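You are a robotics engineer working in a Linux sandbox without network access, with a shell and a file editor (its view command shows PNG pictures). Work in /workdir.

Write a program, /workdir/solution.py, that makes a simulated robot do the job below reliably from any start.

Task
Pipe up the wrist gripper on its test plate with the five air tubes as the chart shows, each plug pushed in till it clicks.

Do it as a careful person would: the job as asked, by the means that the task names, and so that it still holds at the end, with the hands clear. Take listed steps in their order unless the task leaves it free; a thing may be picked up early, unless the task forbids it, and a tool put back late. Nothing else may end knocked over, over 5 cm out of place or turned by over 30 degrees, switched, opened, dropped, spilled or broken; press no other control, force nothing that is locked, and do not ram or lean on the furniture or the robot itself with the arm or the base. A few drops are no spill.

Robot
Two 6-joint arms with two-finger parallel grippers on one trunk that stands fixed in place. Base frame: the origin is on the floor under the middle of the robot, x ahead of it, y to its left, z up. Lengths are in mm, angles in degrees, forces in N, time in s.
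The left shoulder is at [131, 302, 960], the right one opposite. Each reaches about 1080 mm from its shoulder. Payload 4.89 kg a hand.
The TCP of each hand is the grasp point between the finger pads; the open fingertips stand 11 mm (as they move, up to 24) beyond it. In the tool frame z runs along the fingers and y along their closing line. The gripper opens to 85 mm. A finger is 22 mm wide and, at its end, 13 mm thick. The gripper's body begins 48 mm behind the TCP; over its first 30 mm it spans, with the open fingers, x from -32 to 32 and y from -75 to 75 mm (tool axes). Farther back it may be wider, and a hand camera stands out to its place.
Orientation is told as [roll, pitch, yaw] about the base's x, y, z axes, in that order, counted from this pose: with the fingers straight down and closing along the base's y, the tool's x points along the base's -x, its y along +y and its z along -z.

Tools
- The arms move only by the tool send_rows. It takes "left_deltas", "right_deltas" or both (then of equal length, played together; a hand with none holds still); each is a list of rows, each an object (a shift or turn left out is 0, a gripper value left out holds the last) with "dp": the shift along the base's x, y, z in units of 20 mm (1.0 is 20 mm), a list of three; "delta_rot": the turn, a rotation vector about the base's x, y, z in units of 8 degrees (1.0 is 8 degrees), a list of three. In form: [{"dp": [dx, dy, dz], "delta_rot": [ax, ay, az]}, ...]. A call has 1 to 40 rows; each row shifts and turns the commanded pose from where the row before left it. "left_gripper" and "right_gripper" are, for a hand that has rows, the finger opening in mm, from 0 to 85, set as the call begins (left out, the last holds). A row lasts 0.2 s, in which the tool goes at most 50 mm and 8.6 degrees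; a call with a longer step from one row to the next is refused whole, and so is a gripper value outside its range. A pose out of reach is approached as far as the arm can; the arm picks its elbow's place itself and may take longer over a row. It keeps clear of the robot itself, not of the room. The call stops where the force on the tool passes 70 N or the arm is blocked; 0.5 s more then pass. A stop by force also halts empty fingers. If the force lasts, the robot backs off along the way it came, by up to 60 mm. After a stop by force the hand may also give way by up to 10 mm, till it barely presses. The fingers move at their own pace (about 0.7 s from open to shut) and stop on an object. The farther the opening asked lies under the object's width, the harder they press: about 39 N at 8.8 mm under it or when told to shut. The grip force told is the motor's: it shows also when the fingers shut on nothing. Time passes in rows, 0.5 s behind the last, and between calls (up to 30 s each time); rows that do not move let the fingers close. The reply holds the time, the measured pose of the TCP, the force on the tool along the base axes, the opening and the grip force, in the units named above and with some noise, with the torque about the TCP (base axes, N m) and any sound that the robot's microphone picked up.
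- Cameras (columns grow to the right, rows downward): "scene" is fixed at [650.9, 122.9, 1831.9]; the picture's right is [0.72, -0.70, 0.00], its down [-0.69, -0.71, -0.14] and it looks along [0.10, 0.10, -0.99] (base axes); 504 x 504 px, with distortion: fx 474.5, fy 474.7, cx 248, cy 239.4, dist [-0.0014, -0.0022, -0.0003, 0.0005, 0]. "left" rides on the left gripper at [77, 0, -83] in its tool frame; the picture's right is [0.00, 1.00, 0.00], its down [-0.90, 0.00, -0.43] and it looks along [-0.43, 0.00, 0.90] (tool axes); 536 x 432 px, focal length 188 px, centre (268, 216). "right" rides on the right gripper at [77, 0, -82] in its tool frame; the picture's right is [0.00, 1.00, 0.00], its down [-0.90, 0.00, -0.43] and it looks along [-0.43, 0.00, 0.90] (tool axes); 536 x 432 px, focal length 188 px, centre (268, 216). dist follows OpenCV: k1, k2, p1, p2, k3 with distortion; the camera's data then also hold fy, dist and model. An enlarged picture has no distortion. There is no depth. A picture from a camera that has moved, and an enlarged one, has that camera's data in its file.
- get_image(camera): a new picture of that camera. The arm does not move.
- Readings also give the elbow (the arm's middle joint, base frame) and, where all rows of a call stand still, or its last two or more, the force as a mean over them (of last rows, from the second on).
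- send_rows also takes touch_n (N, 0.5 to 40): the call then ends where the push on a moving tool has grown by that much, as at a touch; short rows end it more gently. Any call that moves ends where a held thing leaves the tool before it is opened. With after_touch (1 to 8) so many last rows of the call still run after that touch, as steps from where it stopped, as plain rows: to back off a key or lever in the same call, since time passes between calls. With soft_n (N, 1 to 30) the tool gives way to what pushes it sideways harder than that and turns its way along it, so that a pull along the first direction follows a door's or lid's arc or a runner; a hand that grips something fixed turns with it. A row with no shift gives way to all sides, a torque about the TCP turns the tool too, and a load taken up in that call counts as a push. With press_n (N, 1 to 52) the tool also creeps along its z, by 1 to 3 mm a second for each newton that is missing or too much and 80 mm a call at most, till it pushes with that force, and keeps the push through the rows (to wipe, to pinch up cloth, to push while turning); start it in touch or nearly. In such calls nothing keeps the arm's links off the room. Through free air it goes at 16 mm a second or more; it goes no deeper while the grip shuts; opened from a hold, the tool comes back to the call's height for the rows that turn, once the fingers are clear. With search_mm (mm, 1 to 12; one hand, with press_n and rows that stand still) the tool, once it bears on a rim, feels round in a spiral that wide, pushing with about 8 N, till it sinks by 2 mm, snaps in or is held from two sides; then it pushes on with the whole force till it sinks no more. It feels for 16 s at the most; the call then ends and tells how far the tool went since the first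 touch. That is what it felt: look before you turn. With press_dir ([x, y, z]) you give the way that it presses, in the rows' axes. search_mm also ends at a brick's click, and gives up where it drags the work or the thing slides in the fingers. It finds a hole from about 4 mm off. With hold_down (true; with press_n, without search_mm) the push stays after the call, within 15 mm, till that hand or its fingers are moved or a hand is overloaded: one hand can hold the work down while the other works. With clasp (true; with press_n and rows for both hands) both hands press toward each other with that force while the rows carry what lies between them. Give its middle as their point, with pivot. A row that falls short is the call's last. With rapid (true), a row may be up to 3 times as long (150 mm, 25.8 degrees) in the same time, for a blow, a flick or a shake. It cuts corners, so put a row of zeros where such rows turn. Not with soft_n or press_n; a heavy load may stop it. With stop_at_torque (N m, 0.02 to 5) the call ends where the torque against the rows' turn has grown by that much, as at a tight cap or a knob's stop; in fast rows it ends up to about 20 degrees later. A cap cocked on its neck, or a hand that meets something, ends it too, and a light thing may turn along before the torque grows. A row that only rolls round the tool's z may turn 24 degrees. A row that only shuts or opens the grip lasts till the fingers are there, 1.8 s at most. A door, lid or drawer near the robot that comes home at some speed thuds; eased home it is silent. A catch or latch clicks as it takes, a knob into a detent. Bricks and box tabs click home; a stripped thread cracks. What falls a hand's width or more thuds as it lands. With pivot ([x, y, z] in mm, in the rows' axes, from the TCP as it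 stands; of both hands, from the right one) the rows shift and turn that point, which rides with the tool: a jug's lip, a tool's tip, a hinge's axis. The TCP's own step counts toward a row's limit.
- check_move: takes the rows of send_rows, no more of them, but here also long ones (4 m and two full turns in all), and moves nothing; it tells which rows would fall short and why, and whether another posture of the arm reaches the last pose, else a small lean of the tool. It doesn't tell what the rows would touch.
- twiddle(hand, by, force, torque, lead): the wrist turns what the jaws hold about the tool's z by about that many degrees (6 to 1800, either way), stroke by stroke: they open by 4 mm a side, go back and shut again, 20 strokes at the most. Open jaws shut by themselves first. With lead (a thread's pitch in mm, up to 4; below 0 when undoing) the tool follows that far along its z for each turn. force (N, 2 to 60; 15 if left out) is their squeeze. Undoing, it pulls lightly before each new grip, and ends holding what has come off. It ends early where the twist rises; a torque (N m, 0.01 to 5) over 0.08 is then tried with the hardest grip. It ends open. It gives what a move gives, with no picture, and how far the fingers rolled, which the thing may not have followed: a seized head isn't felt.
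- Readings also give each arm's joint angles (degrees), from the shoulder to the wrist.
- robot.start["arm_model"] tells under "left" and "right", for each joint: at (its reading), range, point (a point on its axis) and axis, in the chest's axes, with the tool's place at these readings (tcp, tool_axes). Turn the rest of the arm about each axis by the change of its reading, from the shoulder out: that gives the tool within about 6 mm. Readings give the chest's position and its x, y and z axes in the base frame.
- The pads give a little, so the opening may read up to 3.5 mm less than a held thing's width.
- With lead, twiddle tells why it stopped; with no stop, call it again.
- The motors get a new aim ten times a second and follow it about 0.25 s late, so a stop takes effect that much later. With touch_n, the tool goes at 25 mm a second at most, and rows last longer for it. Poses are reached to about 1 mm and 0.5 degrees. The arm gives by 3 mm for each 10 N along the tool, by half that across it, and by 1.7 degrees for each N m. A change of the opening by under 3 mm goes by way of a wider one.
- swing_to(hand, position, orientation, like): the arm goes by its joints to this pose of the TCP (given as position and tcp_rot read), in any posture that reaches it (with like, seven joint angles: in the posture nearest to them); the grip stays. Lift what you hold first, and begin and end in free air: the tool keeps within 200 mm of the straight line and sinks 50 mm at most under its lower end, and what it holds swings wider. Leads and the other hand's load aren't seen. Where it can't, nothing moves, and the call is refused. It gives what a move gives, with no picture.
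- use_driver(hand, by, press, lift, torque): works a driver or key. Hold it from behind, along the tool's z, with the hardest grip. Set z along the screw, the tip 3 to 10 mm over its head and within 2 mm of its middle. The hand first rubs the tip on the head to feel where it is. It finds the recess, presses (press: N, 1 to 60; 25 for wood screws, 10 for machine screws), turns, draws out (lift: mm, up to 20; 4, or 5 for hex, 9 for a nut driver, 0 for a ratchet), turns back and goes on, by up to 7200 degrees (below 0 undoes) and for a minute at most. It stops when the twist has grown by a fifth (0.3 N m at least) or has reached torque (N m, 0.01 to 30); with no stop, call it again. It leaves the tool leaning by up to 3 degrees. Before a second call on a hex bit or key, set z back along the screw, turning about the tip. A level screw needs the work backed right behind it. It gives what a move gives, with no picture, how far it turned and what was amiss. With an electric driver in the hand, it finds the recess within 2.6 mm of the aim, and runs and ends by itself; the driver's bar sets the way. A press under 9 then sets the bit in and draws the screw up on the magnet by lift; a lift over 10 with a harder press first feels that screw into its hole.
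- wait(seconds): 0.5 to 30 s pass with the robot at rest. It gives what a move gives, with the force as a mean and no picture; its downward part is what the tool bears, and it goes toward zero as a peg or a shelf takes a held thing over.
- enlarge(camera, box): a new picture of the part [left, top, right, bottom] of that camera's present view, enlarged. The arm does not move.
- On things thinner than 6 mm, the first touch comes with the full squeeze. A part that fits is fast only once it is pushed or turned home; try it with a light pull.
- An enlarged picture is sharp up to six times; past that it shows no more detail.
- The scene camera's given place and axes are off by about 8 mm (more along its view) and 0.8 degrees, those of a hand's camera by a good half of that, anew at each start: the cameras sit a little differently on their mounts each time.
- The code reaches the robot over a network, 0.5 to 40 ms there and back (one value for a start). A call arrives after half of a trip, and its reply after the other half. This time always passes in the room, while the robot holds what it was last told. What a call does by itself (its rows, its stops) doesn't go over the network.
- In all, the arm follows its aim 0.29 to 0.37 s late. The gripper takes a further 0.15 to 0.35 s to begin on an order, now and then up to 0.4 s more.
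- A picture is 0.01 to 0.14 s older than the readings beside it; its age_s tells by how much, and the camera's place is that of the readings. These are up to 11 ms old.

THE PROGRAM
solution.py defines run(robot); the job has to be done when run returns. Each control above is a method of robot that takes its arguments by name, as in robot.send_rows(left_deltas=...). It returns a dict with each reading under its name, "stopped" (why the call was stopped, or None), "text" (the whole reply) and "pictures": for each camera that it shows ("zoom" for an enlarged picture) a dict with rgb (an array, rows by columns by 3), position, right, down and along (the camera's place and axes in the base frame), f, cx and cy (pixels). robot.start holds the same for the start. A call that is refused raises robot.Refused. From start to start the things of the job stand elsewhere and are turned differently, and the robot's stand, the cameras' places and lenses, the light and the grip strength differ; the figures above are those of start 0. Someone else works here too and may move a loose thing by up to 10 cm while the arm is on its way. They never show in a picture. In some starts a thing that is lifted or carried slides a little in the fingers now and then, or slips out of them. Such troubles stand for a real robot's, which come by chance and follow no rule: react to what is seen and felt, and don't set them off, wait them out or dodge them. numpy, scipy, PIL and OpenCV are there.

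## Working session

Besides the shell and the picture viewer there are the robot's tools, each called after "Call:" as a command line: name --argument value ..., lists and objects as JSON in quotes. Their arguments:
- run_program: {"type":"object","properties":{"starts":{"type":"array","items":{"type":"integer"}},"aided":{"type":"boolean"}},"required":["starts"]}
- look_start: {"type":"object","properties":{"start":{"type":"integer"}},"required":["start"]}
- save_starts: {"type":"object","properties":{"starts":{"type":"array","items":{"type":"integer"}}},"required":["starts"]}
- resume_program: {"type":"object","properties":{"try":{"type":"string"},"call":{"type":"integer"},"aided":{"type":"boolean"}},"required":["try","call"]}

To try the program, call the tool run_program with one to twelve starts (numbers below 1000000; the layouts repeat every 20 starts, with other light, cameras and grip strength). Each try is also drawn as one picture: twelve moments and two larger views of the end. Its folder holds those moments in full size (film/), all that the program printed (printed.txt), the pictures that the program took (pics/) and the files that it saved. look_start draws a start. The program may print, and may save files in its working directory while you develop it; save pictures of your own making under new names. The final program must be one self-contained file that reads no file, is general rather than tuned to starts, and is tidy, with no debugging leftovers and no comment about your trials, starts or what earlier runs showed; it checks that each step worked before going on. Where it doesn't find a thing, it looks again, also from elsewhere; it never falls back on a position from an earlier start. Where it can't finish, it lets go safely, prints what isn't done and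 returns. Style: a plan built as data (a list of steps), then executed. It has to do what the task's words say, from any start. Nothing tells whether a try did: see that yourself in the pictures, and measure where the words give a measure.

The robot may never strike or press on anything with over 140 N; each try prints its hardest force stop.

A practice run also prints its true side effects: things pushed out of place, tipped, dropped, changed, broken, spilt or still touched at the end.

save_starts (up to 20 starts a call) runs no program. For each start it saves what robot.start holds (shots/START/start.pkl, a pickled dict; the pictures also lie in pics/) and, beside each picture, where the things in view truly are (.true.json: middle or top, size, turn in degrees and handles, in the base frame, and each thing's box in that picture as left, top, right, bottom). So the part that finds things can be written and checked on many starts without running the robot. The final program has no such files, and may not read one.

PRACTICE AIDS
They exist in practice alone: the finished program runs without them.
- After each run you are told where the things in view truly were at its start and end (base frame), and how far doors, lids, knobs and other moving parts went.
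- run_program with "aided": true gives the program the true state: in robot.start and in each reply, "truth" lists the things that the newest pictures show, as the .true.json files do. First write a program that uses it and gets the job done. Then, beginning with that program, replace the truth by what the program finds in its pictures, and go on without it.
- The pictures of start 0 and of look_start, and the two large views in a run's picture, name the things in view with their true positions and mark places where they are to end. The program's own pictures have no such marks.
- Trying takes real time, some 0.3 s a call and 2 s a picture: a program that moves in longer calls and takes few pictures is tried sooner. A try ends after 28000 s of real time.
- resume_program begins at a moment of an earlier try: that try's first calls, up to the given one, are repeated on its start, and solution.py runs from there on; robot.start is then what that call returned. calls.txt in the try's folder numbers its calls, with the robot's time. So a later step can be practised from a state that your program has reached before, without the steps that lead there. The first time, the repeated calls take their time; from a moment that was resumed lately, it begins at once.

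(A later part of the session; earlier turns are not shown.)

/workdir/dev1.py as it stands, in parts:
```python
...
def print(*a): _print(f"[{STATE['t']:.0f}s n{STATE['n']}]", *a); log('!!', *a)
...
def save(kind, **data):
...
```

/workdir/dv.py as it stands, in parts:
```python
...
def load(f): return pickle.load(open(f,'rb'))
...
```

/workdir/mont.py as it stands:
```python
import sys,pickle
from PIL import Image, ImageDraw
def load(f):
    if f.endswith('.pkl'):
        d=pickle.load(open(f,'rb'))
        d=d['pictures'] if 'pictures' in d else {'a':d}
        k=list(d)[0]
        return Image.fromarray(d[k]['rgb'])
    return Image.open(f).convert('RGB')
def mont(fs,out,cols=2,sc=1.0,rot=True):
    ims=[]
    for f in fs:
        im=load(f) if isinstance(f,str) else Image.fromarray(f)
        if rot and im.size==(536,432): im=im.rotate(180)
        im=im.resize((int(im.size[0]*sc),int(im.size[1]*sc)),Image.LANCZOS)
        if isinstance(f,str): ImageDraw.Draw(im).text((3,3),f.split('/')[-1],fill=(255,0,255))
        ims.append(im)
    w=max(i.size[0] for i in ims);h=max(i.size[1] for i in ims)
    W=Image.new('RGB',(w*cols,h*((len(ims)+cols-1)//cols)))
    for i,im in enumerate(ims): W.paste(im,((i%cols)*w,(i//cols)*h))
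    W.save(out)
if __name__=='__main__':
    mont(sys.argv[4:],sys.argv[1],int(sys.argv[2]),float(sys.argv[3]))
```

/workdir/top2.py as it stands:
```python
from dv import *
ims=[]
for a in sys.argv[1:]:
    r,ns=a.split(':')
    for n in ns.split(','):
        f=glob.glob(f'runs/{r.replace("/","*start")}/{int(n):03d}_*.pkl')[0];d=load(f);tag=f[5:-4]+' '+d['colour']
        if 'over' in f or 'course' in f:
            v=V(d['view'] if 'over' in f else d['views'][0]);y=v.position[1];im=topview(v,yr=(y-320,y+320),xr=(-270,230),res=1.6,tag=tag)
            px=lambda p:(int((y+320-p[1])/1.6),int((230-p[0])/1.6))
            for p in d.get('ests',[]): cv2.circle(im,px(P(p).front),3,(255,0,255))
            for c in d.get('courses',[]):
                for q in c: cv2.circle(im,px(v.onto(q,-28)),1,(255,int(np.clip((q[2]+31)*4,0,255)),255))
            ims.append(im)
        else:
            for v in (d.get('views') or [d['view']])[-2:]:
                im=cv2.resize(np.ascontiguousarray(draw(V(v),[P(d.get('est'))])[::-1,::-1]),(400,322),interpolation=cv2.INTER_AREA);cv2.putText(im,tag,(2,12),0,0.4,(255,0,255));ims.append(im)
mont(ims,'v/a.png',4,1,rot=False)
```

View /workdir/runs/014_start20/film.png

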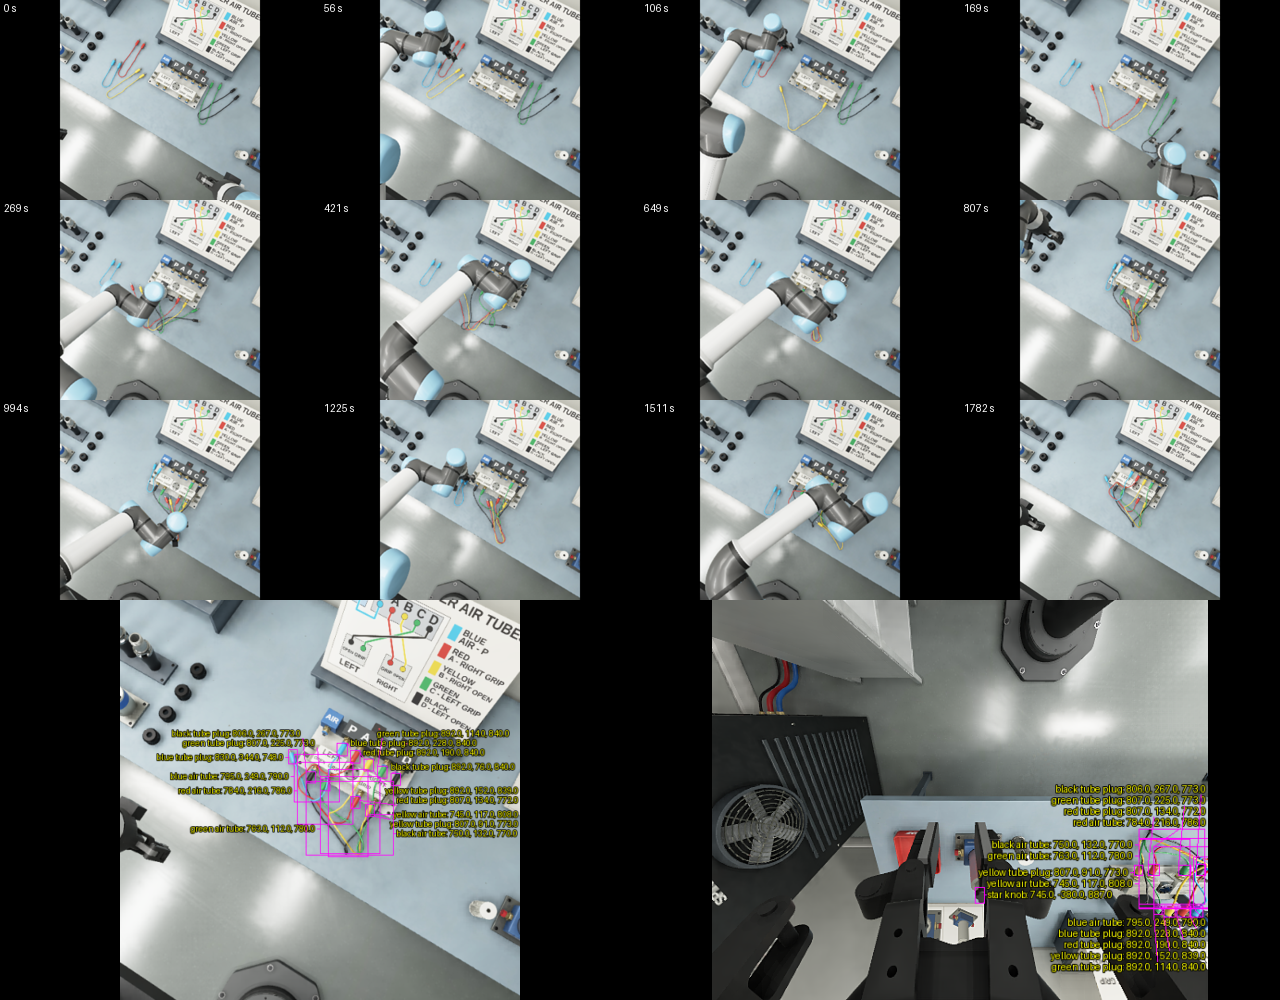

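```bash
cd /workdir && python3 top2.py 014/20:1,4,8,11,14,18,21,23,32,35,38,79
```

```text
(no output)
```

View /workdir/v/a.png

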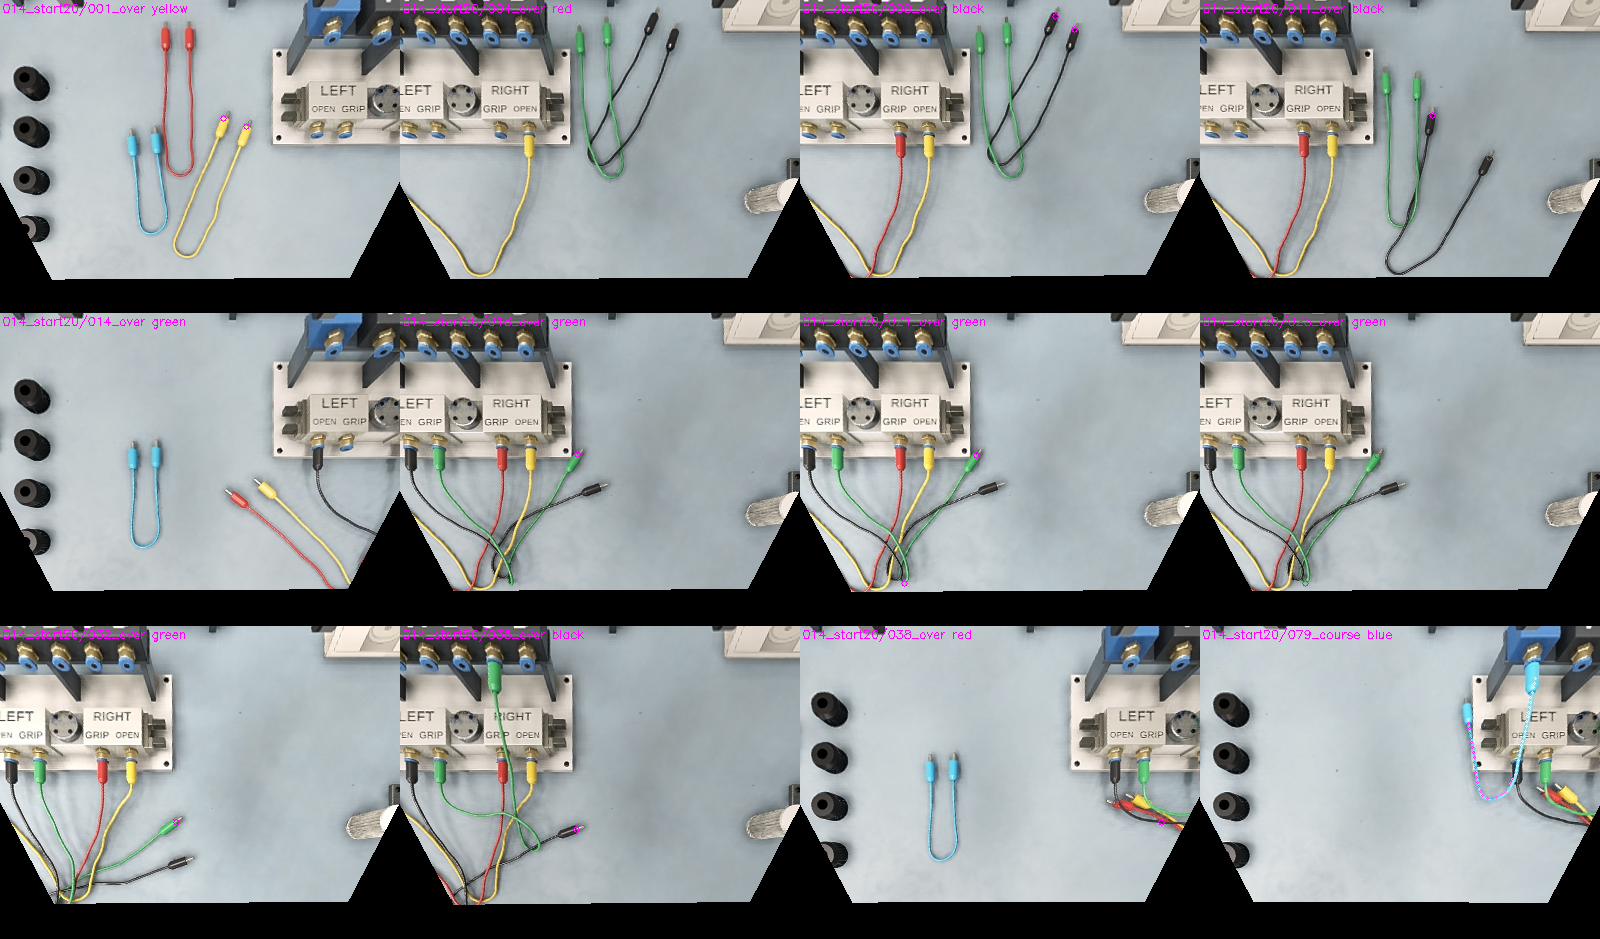

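```bash
cd /workdir && grep -n "^blue" runs/014_start23/log.txt | head; awk '/^blue AIR/{f=1} f{print; n++} n>26{exit}' runs/014_start23/log.txt | cut -c1-170
```

```text
98:blue AIR t 526.6 call 339
107:blue P t 571.5 call 367
blue AIR t 526.6 call 339
!! REACH left [ -47.3 -190.   249. ] [ -92.9 -120.   171.8]
   42 over  | true (161,285,-26,y-28) (143,252,-26,y-28)
   43 over (162,284,-26,y-30) (145,250,-26,y-30) | true (161,285,-26,y-28) (143,252,-26,y-28)
   44 close (142.8,251.9,-26.0) y-28 p0.0 | true (142.8,252.0,-25.9) y-28 p0.0 crowd 0.000
      take left lean 0 at [129.1 259.2  -8.5] err [0.6 0.7 0.4] w 14.0 slack 4.8
   45 held (15.2,-0.0,-18.0) y0 p-0.5 | est (14.4,-0.2,-17.4) y-0 p-1.8 0.75 | true (15.4,-0.1,-18.0) y0 p-1.0 w 14.0
      push by 7.4 to [ 59.1 105.6  84. ] F [-5.2  0.   1.8] clicks 6
      push by 11.1 to [ 70.2 105.4  84.4] F [-29.1   0.7   3.7] clicks 7
blue P t 571.5 call 367
   46 over (100,158,-26,y15) (-3,71,-26,y-30) | true (97,155,-26,y12)
   47 courses [(45, 67), (26, 7)]
      pull 359 left cost 108 [-50.4 108.2   3. ] -> [-59.4 195.4] twist 41 plug (-19,208,-26,y18)
   48 tube [-50.4 108.2   3. ] 123 (array([-50.4, 108.2,   3. ]), np.float64(127.27056657793123))
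      take left lean 0 at [-50.4 108.2  14.6] err [-0.5  0.3  0.2] w 3.1 slack 12.0
      STOP 595.4 call 383 stopped in row 6 (left hand): the force on the tool changed by as much as was asked; the commanded pose now li
   49 over (64,206,-26,y30) | true (61,204,-26,y31)
   50 close (60.1,204.7,-26.0) y31 p0.0 | true (60.5,204.0,-25.9) y31 p0.0 crowd 0.000
      take left lean 0 at [ 46.9 196.7  -8.5] err [-0.2 -0.8 -0.1] w 14.3 slack 4.8
   51 held (16.0,0.0,-17.4) y0 p0.0 | est (14.9,-0.1,-16.6) y0 p-1.4 0.90 | true (16.4,0.3,-17.6) y0 p0.2 w 14.3
      push by 6.1 to [57.7 47.9 83.9] F [-4.   1.5  0.4] clicks 7
      push by 11.6 to [69.3 47.8 83.9] F [-28.8   4.8   5. ] clicks 8
black D t 643.0 call 413
!! REACH left [ -47.3 -190.   249. ] [  -9.3 -109.5  211. ]
   52 over (-16,-250,-26,y90) (52,-208,-26,y-90) | true (70,-177,-26,y-39)
!! REACH left [np.float64(-116.5), np.float64(-265.24419744090767), 135.0] [  -9.6 -109.9  211. ]
!! REACH left [-116.5 -265.2  102. ] [ -11.5 -113.5  212. ]
```

```bash
cd /workdir && sed -n 70,98p runs/014_start23/log.txt | cut -c1-190; grep -n "" runs/014_start23/calls.txt | sed -n 322,340p | cut -c1-200
```

```text
!! REACH left [ -47.3 -190.   249. ] [ -96.1 -109.8  258.1]
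   35 over (-40,-6,-26,y75) (-56,-152,-26,y15) (-57,-110,-26,y75) | true (-43,-3,-26,y82)
!! REACH left [np.float64(-45.04994714232606), np.float64(-252.86026379643025), 135.0] [ -96.  -109.7  258. ]
!! REACH left [ -45.  -252.9  102. ] [ -96.3 -112.7  256.2]
!! REACH left [ -70.9 -156.3   77. ] [ -96.  -113.   255.6]
   36 close None | true (-1.0,-87.9,0.1) y-0 p0.0 
!! REACH left [ -47.3 -190.   249. ] [ -97.6 -109.6  248.7]
   37 over (-40,-6,-26,y75) (-56,-152,-26,y15) (-57,-108,-26,y75) | true (-43,-3,-26,y82)
!! REACH left [np.float64(36.074944538701786), np.float64(-148.49839234890965), 135.0] [ -98.  -111.4  250.4]
!! REACH left [  36.1 -148.5  102. ] [ -96.1 -113.4  254. ]
!! REACH left [ -60.5 -122.6   77. ] [ -96.1 -113.5  253.2]
   38 close None | true (-1.0,-87.9,0.1) y-0 p0.0 
!! REACH left [ -47.3 -190.   249. ] [ -97.  -109.2  246. ]
   39 over (-40,-5,-26,y75) (-56,-151,-26,y15) (-57,-109,-26,y75) | true (-43,-3,-26,y82)
   40 courses [(61, 5)]
      pull 839 left cost 48 [ -92.1 -193.2  -31. ] -> [-172.3 -218.9] twist -16 plug (-71,-52,-26,y59)
!! REACH left [np.float64(-92.1354288149294), np.float64(-193.24339717799643), 135.0] [ -90.5 -117.   185.1]
!! REACH left [ -92.1 -193.2   76.1] [ -90.9 -120.1  186.4]
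   41 tube [ -92.1 -193.2  -31. ] -128 (array([ -92.5, -192.9,  -31. ]), np.float64(-127.50000000000003))
!! REACH left [ -92.5 -192.9   39.1] [ -90.8 -125.4  181. ]
!! REACH left [ -92.5 -192.9    9.1] [ -90.4 -125.5  180.7]
!! REACH left [ -92.5 -192.9    9.1] [ -90.4 -125.5  180.7]
!! REACH left [ -92.5 -192.9    9.1] [ -90.4 -125.5  180.7]
!! REACH left [ -92.5 -192.9    9.1] [ -90.4 -125.5  180.7]
!! REACH left [ -92.5 -192.9    9.1] [ -90.4 -125.5  180.7]
      take left lean 0 at [ -92.5 -192.9   -8.9] err [  2.1  67.4 189.6] w 12.9 slack 1.5
!! Taking the yellow tube: the left hand did not get to its place.
!! The yellow tube to B: no yellow plug could be taken.
blue AIR t 526.6 call 339
322:322 506.2 s send_rows
323:323 506.2 s enlarge
324:324 507.2 s send_rows
325:325 507.2 s enlarge
326:326 510.7 s send_rows
327:327 510.7 s enlarge
328:328 513.2 s send_rows
329:329 513.3 s enlarge
330:330 517.2 s send_rows
331:331 518.8 s send_rows
332:332 518.9 s enlarge
333:333 519.8 s send_rows
334:334 520.7 s send_rows
335:335 521.7 s send_rows
336:336 522.6 s send_rows
337:337 523.5 s send_rows
338:338 524.4 s send_rows
339:339 526.6 s send_rows
340:340 528.2 s send_rows
```

```bash
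cd /workdir && sed -n 54,69p runs/014_start23/log.txt | cut -c1-230; python3 top2.py 014/23:31,32,33,34,35
```

```text
   26 held (15.2,-0.0,-17.5) y0 p-0.2 | est (14.2,-0.1,-16.6) y0 p-1.3 0.86 | true (15.5,-0.1,-17.7) y0 p-0.3 w 14.1
      push by 6.0 to [58.3 10.  83.7] F [-4.1 -2.4  1.3] clicks 5
      push by 13.5 to [71.8  9.9 83.7] F [-28.5   1.    6.2] clicks 6
yellow B t 418.1 call 271
   27 over (-83,79,-26,y60) | true (-86,81,-26,y67)
   28 close None | true (-86.5,80.6,-25.9) y67 p0.0 
   29 over (-83,79,-26,y60) | true (-86,81,-26,y67)
   30 over (-85,89,-26,y75) (-157,-59,-26,y165) (-176,-70,-26,y-180) | true (-86,81,-26,y67)
   31 close None | true (-92.8,65.9,-25.9) y-113 p0.0 
   32 over (-85,87,-26,y75) (-159,-59,-26,y165) (-177,-70,-26,y-180) | true (-86,81,-26,y67)
   33 courses [(21, -5)]
      pull 902 right cost 39 [-114.2  -73.9  -19. ] -> [  62.  -217.4] twist -13 plug (25,-190,-26,y144)
   34 tube [-114.2  -73.9  -19. ] -10 (array([-114.1,  -73.4,  -19. ]), np.float64(-10.000000000000037))
      take right lean 0 at [-114.1  -73.4   -7.4] err [0.7 0.3 0.1] w 2.5 slack 12.0
      STOP 484.0 call 307 stopped in row 10 (right hand): the force on the tool changed by as much as was asked; the commanded pose now 
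      STOP 492.3 call 311 stopped in row 4 (right hand): the force on the tool passed its limit at 88 N (the readings are from after the
```

View /workdir/v/a.png

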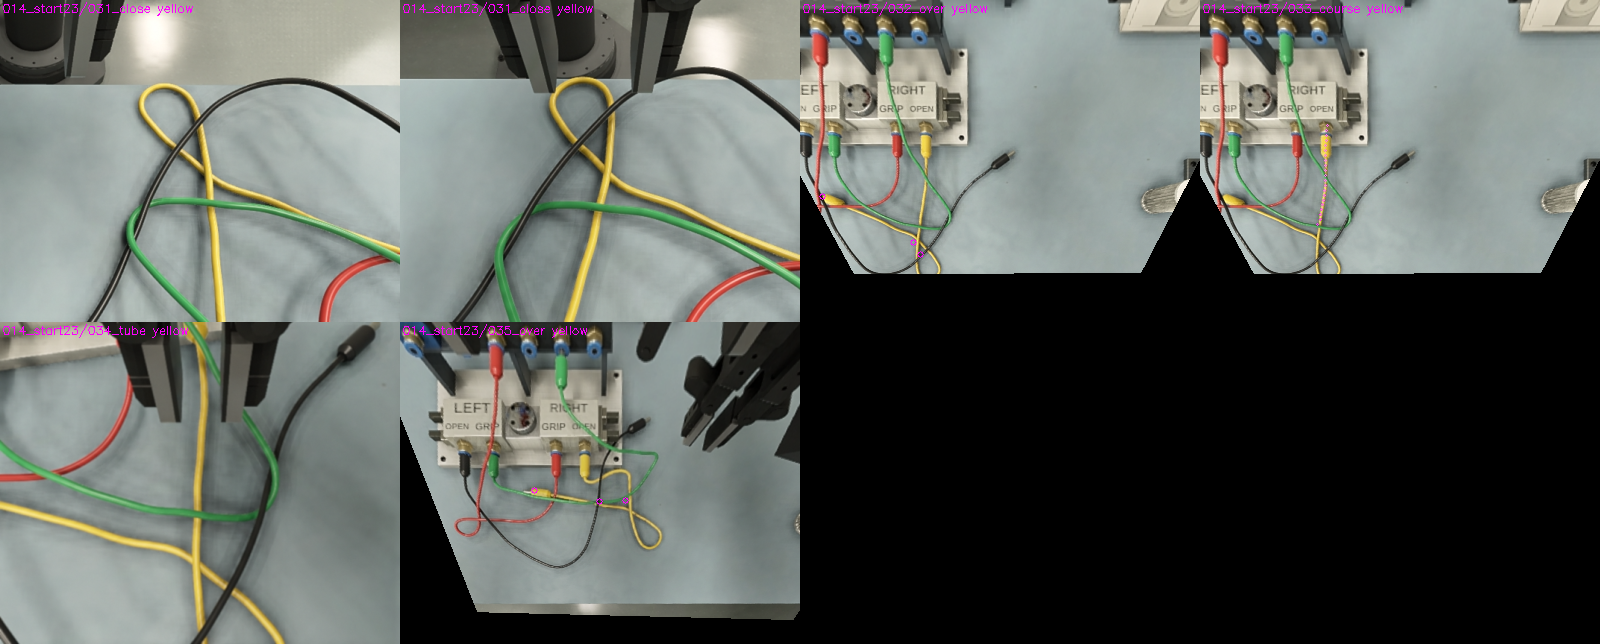

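```bash
cd /workdir && grep STOP runs/014_start23/log.txt | cut -c1-60; sed -n 300,316p runs/014_start23/calls.txt; cat runs/014_start23/printed.txt | head -8 | cut -c1-150
```

```text
      STOP 484.0 call 307 stopped in row 10 (right hand): th
      STOP 492.3 call 311 stopped in row 4 (right hand): the
      STOP 595.4 call 383 stopped in row 6 (left hand): the 
      STOP 677.8 call 437 stopped in row 4 (right hand): the
      STOP 845.8 call 530 stopped in row 3 (right hand): the
      STOP 885.2 call 553 stopped in row 6 (left hand): the 
      STOP 1039.0 call 641 stopped in row 3 (left hand): the
      STOP 1186.5 call 737 stopped in row 2 (left hand): the
      STOP 1402.8 call 868 stopped in row 4 (left hand): the
      STOP 1582.4 call 998 stopped in row 4 (left hand): the
      STOP 1630.2 call 1028 stopped in row 3 (left hand): th
      STOP 1649.3 call 1042 stopped in row 5 (left hand): th
      STOP 1815.1 call 1154 stopped in row 7 (left hand): th
300 469.1 s send_rows
301 470.2 s send_rows
302 472.1 s send_rows
303 473.4 s send_rows
304 474.8 s send_rows
305 476.9 s send_rows
306 477.8 s send_rows
307 484.0 s send_rows
308 486.7 s send_rows
309 489.1 s send_rows
310 490.1 s send_rows
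311 492.3 s send_rows
312 495.3 s send_rows
313 495.4 s enlarge
314 497.1 s send_rows
315 498.9 s send_rows
316 498.9 s enlarge
[369s n23] The black tube to D: the plug has turned too far in the fingers.
[495s n34] REACH left [ -47.3 -190.   249. ] [ -96.1 -109.8  258.1]
[497s n35] REACH left [np.float64(-45.04994714232606), np.float64(-252.86026379643025), 135.0] [ -96.  -109.7  258. ]
[499s n35] REACH left [ -45.  -252.9  102. ] [ -96.3 -112.7  256.2]
[500s n35] REACH left [ -70.9 -156.3   77. ] [ -96.  -113.   255.6]
[503s n36] REACH left [ -47.3 -190.   249. ] [ -97.6 -109.6  248.7]
[505s n37] REACH left [np.float64(36.074944538701786), np.float64(-148.49839234890965), 135.0] [ -98.  -111.4  250.4]
[506s n37] REACH left [  36.1 -148.5  102. ] [ -96.1 -113.4  254. ]
```

```bash
cd /workdir && ls runs/014_start23/film; python3 -c "
from PIL import Image;import glob
fs=sorted(glob.glob('runs/014_start23/film/*'))[4:7]
im=Image.new('RGB',(504*3,504))
for i,f in enumerate(fs): im.paste(Image.open(f).resize((504,504)),(504*i,0))
im.save('v/a.png')"
```

```text
00_0s.png
01_52s.png
02_101s.png
03_186s.png
04_289s.png
05_448s.png
06_648s.png
07_813s.png
08_1010s.png
09_1314s.png
10_1616s.png
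11_1893s.png
```

View /workdir/v/a.png

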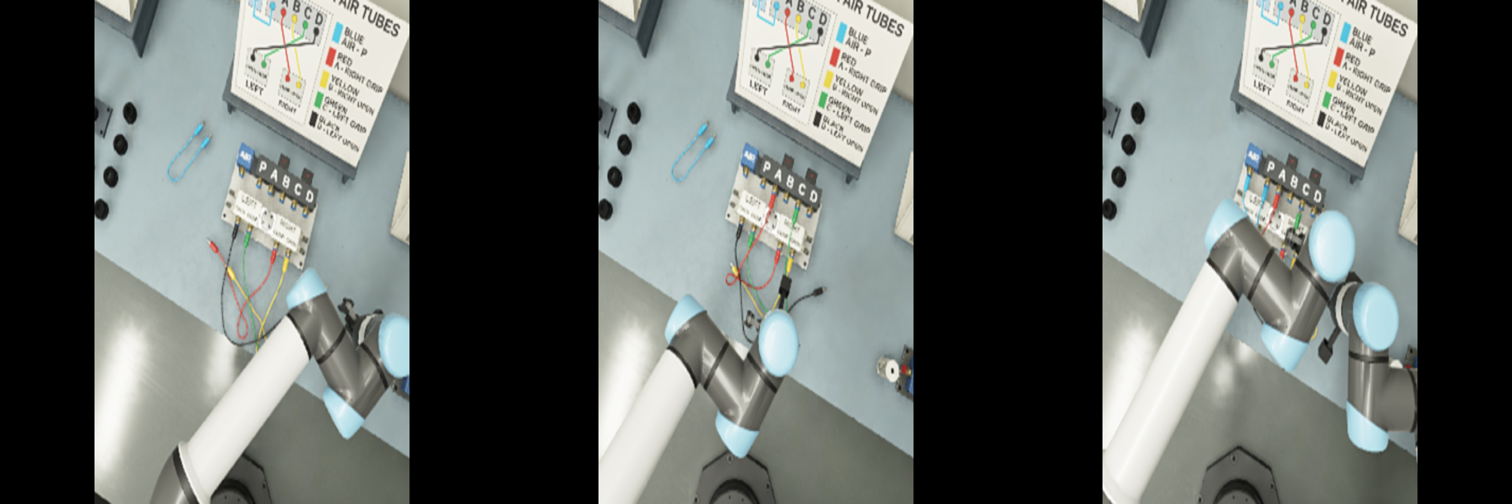

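```bash
cd /workdir && cat > solution.py <<'EOF'
import numpy as np
from PIL import Image
def run(robot):
    def show(r):
        print({k[6:]:np.round(v).tolist() for k,v in r.items() if k in ('right_position','right_tcp_rot','right_joint angles','right_elbow','right_ft_force','right_wrist_torque')}, r.get('stopped'))
    show(robot.start)
    robot.get_image(camera='scene')
    p=np.array(robot.start['right_position']);d=np.array([480,-440,1060])-p;d/=np.linalg.norm(d)
    for i in range(7):
        r=robot.send_rows(right_deltas=[{'dp':list(d*0.25)}]*6,touch_n=15);show(r)
        if r['stopped']: break
    robot.get_image(camera='scene');robot.get_image(camera='right');robot.get_image(camera='left')
EOF
```

```text
(no output)
```

Call:
resume_program --try "014_start23" --call 310

```text
start 23: the program ran to its end; ended at 497 s after 6 calls; force stops 0; side effects: green tube is still touched; picture: runs/015_start23/film.png
truly, at the start (base frame, mm): blue air tube middle [882.0, 495.0, 743.0]; blue tube plug middle [969.0, 469.0, 747.0], turned -118.0 degrees; blue tube plug middle [951.0, 436.0, 747.0], turned -118.0 degrees; red air tube middle [844.0, 409.0, 743.0]; red tube plug middle [959.0, 389.0, 747.0], turned -92.0 degrees; red tube plug middle [958.0, 351.0, 747.0], turned -92.0 degrees; yellow air tube middle [708.0, 354.0, 743.0]; yellow tube plug middle [828.0, 393.0, 747.0], turned -80.0 degrees; yellow tube plug middle [834.0, 356.0, 747.0], turned -80.0 degrees; green air tube middle [682.0, -86.0, 743.0]; green tube plug middle [783.0, -4.0, 747.0], turned -59.0 degrees; green tube plug middle [803.0, -37.0, 747.0], turned -59.0 degrees; black air tube middle [806.0, -192.0, 743.0]; black tube plug middle [910.0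, -114.0, 747.0], turned -62.0 degrees; black tube plug middle [928.0, -147.0, 747.0], turned -62.0 degrees; star knob middle [745.0, -380.0, 887.0], turned -90.0 degrees
truly, at the end (base frame, mm): blue air tube middle [882.0, 495.0, 743.0]; blue tube plug middle [969.0, 469.0, 747.0], turned -118.0 degrees; blue tube plug middle [951.0, 436.0, 747.0], turned -118.0 degrees; red air tube middle [755.0, 211.0, 785.0]; red tube plug middle [808.0, 134.0, 773.0], turned -90.0 degrees; red tube plug middle [889.0, 190.0, 840.0], turned -90.0 degrees; yellow air tube middle [746.0, 32.0, 755.0]; yellow tube plug middle [807.0, 92.0, 773.0], turned -90.0 degrees; yellow tube plug middle [771.0, 159.0, 747.0], turned -7.0 degrees; green air tube middle [791.0, 86.0, 846.0]; green tube plug middle [808.0, 225.0, 773.0], turned -87.0 degrees; green tube plug middle [891.0, 112.0, 841.0], turned -82.0 degrees; black air tube middle [752.0, 143.0, 798.0]; black tube plug middle [808.0, 268.0, 773.0], turned -90.0 degrees; black tube plug middle [861.0, -1.0, 747.0], turned 19.0 degrees; white element middle [725.0, -265.0, 776.0], turned -90.0 degrees
{'position': [800.0, 26.0, 910.0], 'tcp_rot': [0.0, 0.0, -17.0], 'ft_force': [-0.0, -0.0, -2.0], 'wrist_torque': [0.0, 0.0, 0.0], 'joint angles': [22.0, 59.0, 0.0, 36.0, 94.0, 90.0, 39.0], 'elbow': [392.0, -278.0, 1180.0]} None
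{'position': [783.0, 5.0, 917.0], 'tcp_rot': [0.0, 0.0, -17.0], 'ft_force': [2.0, 5.0, -4.0], 'wrist_torque': [0.0, -0.0, 0.0], 'joint angles': [21.0, 53.0, 0.0, 46.0, 99.0, 90.0, 38.0], 'elbow': [377.0, -293.0, 1215.0]} None
{'position': [776.0, -1.0, 916.0], 'tcp_rot': [1.0, 0.0, -16.0], 'ft_force': [6.0, 11.0, -4.0], 'wrist_torque': [0.0, -0.0, 0.0], 'joint angles': [21.0, 51.0, 0.0, 50.0, 101.0, 89.0, 37.0], 'elbow': [369.0, -296.0, 1230.0]} stopped in row 5 (right hand): the force on the tool changed by as much as was asked; the commanded pose now lies on the row's line, as far along as the tool got
```

```bash
cd /workdir && ls runs/015_start23/pics | tail; python3 -c "
from PIL import Image;import glob
fs=sorted(glob.glob('runs/015_start23/pics/*.png'))[-3:]
im=Image.new('RGB',(540*3,504))
for i,f in enumerate(fs): im.paste(Image.open(f),(540*i,0))
im.save('v/a.png')"
```

```text
355_scene.json
355_scene.png
358_scene.json
358_scene.png
359_right.json
359_right.png
360_left.json
360_left.png
```

View /workdir/v/a.png

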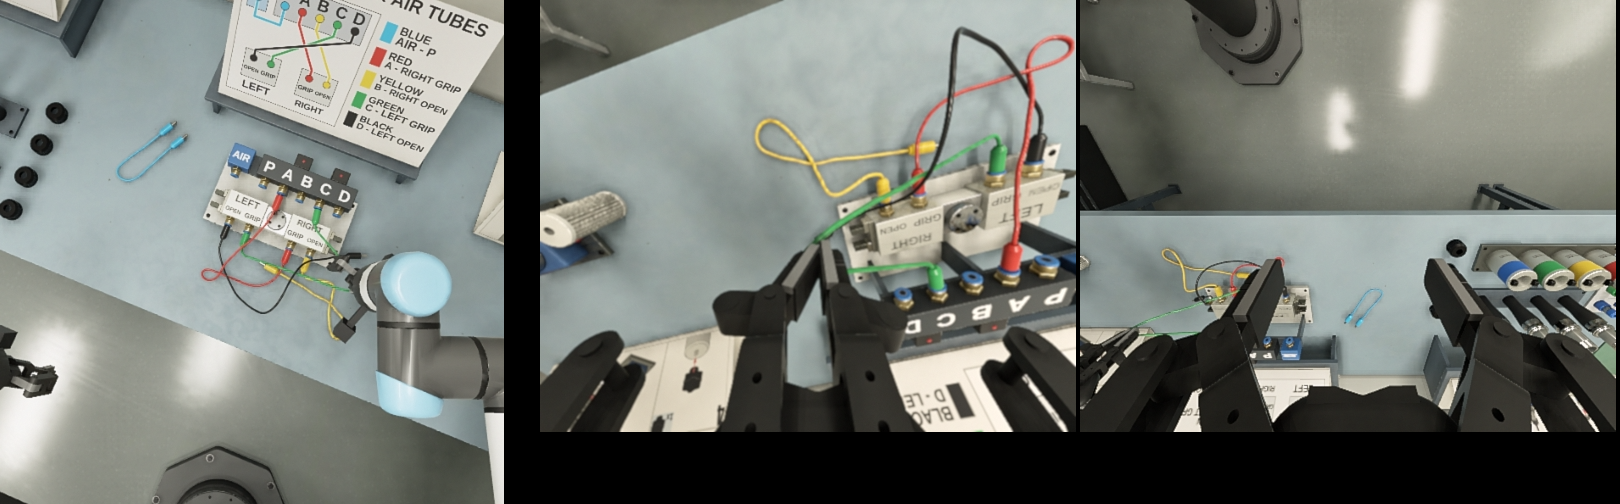

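```bash
cd /workdir && cat > solution.py <<'EOF'
import numpy as np
def run(robot):
    def show(r):
        print([np.round(r['right_'+k]).tolist() for k in ('position','ft_force')], bool(r.get('stopped')))
    robot.enlarge(camera='right',box=[134,150,402,366])
    show(robot.send_rows(right_deltas=[{}]*5,right_gripper=85))
    robot.enlarge(camera='right',box=[68,100,468,422])
    p=np.array(robot.start['right_position']);d=np.array([480,-440,1060])-p;d/=np.linalg.norm(d)
    r=robot.send_rows(right_deltas=[{'dp':list(d*0.25)}]*30,touch_n=12);show(r)
    robot.enlarge(camera='right',box=[68,100,468,422])
EOF
```

```text
(no output)
```

Call:
resume_program --try "014_start23" --call 310

```text
start 23: the program ran to its end; ended at 498 s after 5 calls; force stops 0; side effects: none; picture: runs/016_start23/film.png
truly, at the start (base frame, mm): blue air tube middle [882.0, 495.0, 743.0]; blue tube plug middle [969.0, 469.0, 747.0], turned -118.0 degrees; blue tube plug middle [951.0, 436.0, 747.0], turned -118.0 degrees; red air tube middle [844.0, 409.0, 743.0]; red tube plug middle [959.0, 389.0, 747.0], turned -92.0 degrees; red tube plug middle [958.0, 351.0, 747.0], turned -92.0 degrees; yellow air tube middle [708.0, 354.0, 743.0]; yellow tube plug middle [828.0, 393.0, 747.0], turned -80.0 degrees; yellow tube plug middle [834.0, 356.0, 747.0], turned -80.0 degrees; green air tube middle [682.0, -86.0, 743.0]; green tube plug middle [783.0, -4.0, 747.0], turned -59.0 degrees; green tube plug middle [803.0, -37.0, 747.0], turned -59.0 degrees; black air tube middle [806.0, -192.0, 743.0]; black tube plug middle [910.0, -114.0, 747.0], turned -62.0 degrees; black tube plug middle [928.0, -147.0, 747.0], turned -62.0 degrees; star knob middle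 [745.0, -380.0, 887.0], turned -90.0 degrees
truly, at the end (base frame, mm): blue air tube middle [882.0, 495.0, 743.0]; blue tube plug middle [969.0, 469.0, 747.0], turned -118.0 degrees; blue tube plug middle [951.0, 436.0, 747.0], turned -118.0 degrees; red air tube middle [755.0, 211.0, 784.0]; red tube plug middle [808.0, 134.0, 773.0], turned -90.0 degrees; red tube plug middle [889.0, 190.0, 840.0], turned -90.0 degrees; yellow air tube middle [746.0, 32.0, 754.0]; yellow tube plug middle [807.0, 92.0, 773.0], turned -90.0 degrees; yellow tube plug middle [771.0, 159.0, 747.0], turned -7.0 degrees; green air tube middle [790.0, 86.0, 797.0]; green tube plug middle [808.0, 226.0, 773.0], turned -89.0 degrees; green tube plug middle [891.0, 114.0, 840.0], turned -91.0 degrees; black air tube middle [732.0, 137.0, 770.0]; black tube plug middle [808.0, 268.0, 773.0], turned -90.0 degrees; black tube plug middle [867.0, 6.0, 748.0], turned -130.0 degrees; white element middle [725.0, -265.0, 776.0], turned -90.0 degrees
[[800.0, 30.0, 908.0], [3.0, 9.0, -4.0]] False
[[791.0, 19.0, 908.0], [-1.0, -1.0, 1.0]] True
```

```bash
cd /workdir && cat > last3.py <<'EOF'
from PIL import Image;import glob,sys
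fs=sorted(glob.glob(f'runs/{sys.argv[1]}*/pics/*.png'))[-int(sys.argv[2]):]
im=Image.new('RGB',(400*len(fs),330))
for i,f in enumerate(fs): im.paste(Image.open(f).resize((400,322)),(400*i,0))
im.save('v/a.png')
EOF
python3 last3.py 016 3
```

```text
(no output)
```

View /workdir/v/a.png

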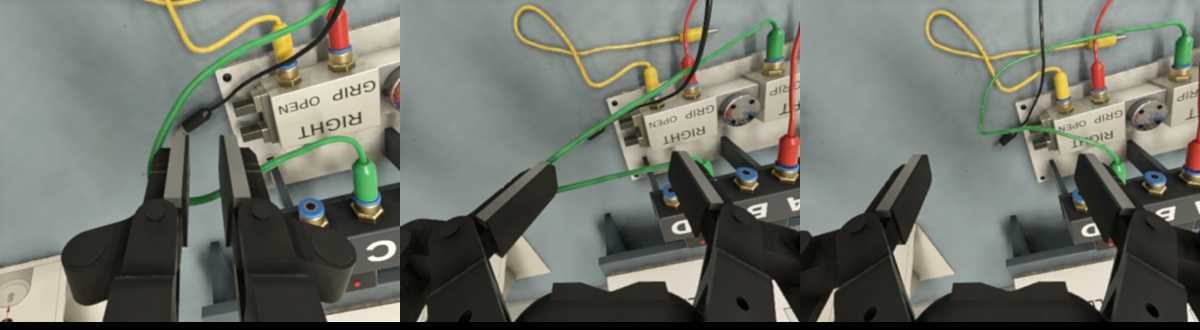

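```bash
cd /workdir && python3 - <<'EOF'
from dv import *
for f in ('runs/014_start20/079_course.pkl','runs/014_start23/047_course.pkl'):
    d=load(f);c=d['courses'][0];L=np.r_[0,np.cumsum(np.linalg.norm(np.diff(c,axis=0),axis=1))]
    print(' '.join(f'{i}:({p[0]:.0f},{p[1]:.0f},{p[2]:.0f})L{l:.0f}' for i,(p,l) in enumerate(zip(c,L)) if i%3==0))
EOF
grep -A12 "^blue P" runs/014_start20/log.txt | head -24 | cut -c1-150
```

```text
0:(72,151,-25)L0 3:(49,148,-25)L24 6:(25,144,-23)L48 9:(0,142,-19)L74 12:(-23,139,-19)L97 15:(-46,133,-13)L122 18:(-50,115,-5)L143 21:(-40,104,7)L162 24:(-27,102,21)L183 27:(-12,103,33)L202 30:(2,105,43)L220 33:(16,105,51)L236 36:(30,106,57)L252 39:(44,106,63)L267 42:(59,103,65)L283
0:(67,151,-21)L0 3:(44,148,-21)L23 6:(21,143,-21)L47 9:(-3,140,-17)L72 12:(-27,137,-15)L96 15:(-49,130,-9)L120 18:(-53,113,1)L141 21:(-43,102,13)L160 24:(-28,99,25)L179 27:(-14,103,37)L199 30:(1,104,45)L216 33:(15,105,53)L232 36:(28,107,61)L248 39:(42,106,65)L263 42:(57,103,67)L279
blue P t 741.6 call 471
   78 over (103,158,-26,y15) | true (102,155,-26,y11)
   79 courses [(45, 65)]
      pull 268 None
   80 over (106,159,-26,y15) | true (102,155,-26,y11)
   81 over  | true (102,155,-26,y11)
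   82 over (103,158,-26,y15) | true (102,155,-26,y11)
   83 over  | true (102,155,-26,y11)
   84 over (110,154,-26,y0) | true (102,155,-26,y11)
   85 courses [(41, 55)]
      pull 191 left cost 82 [  0.7 104.2  43. ] -> [-13.1 211.2] twist -46 plug (21,180,-26,y-43)
   86 tube [  0.7 104.2  43. ] -179 (array([  0.6, 105.2,  43. ]), np.float64(-174.99741717486262))
      take left lean 0 at [  0.6 105.2  54.6] err [-0.1 -0.2 -0.3] w 2.8 slack 12.0
--
blue P t 1134.3 call 729
   142 over (109,161,-26,y15) | true (106,159,-26,y14)
   143 courses [(45, 63)]
      pull 324 None
   144 over (108,161,-26,y15) | true (106,159,-26,y14)
   145 over  | true (106,159,-26,y14)
   146 over (108,161,-26,y15) | true (106,159,-26,y14)
   147 over  | true (106,159,-26,y14)
   148 over (112,163,-26,y15) | true (106,159,-26,y14)
   149 courses [(41, 51)]
```

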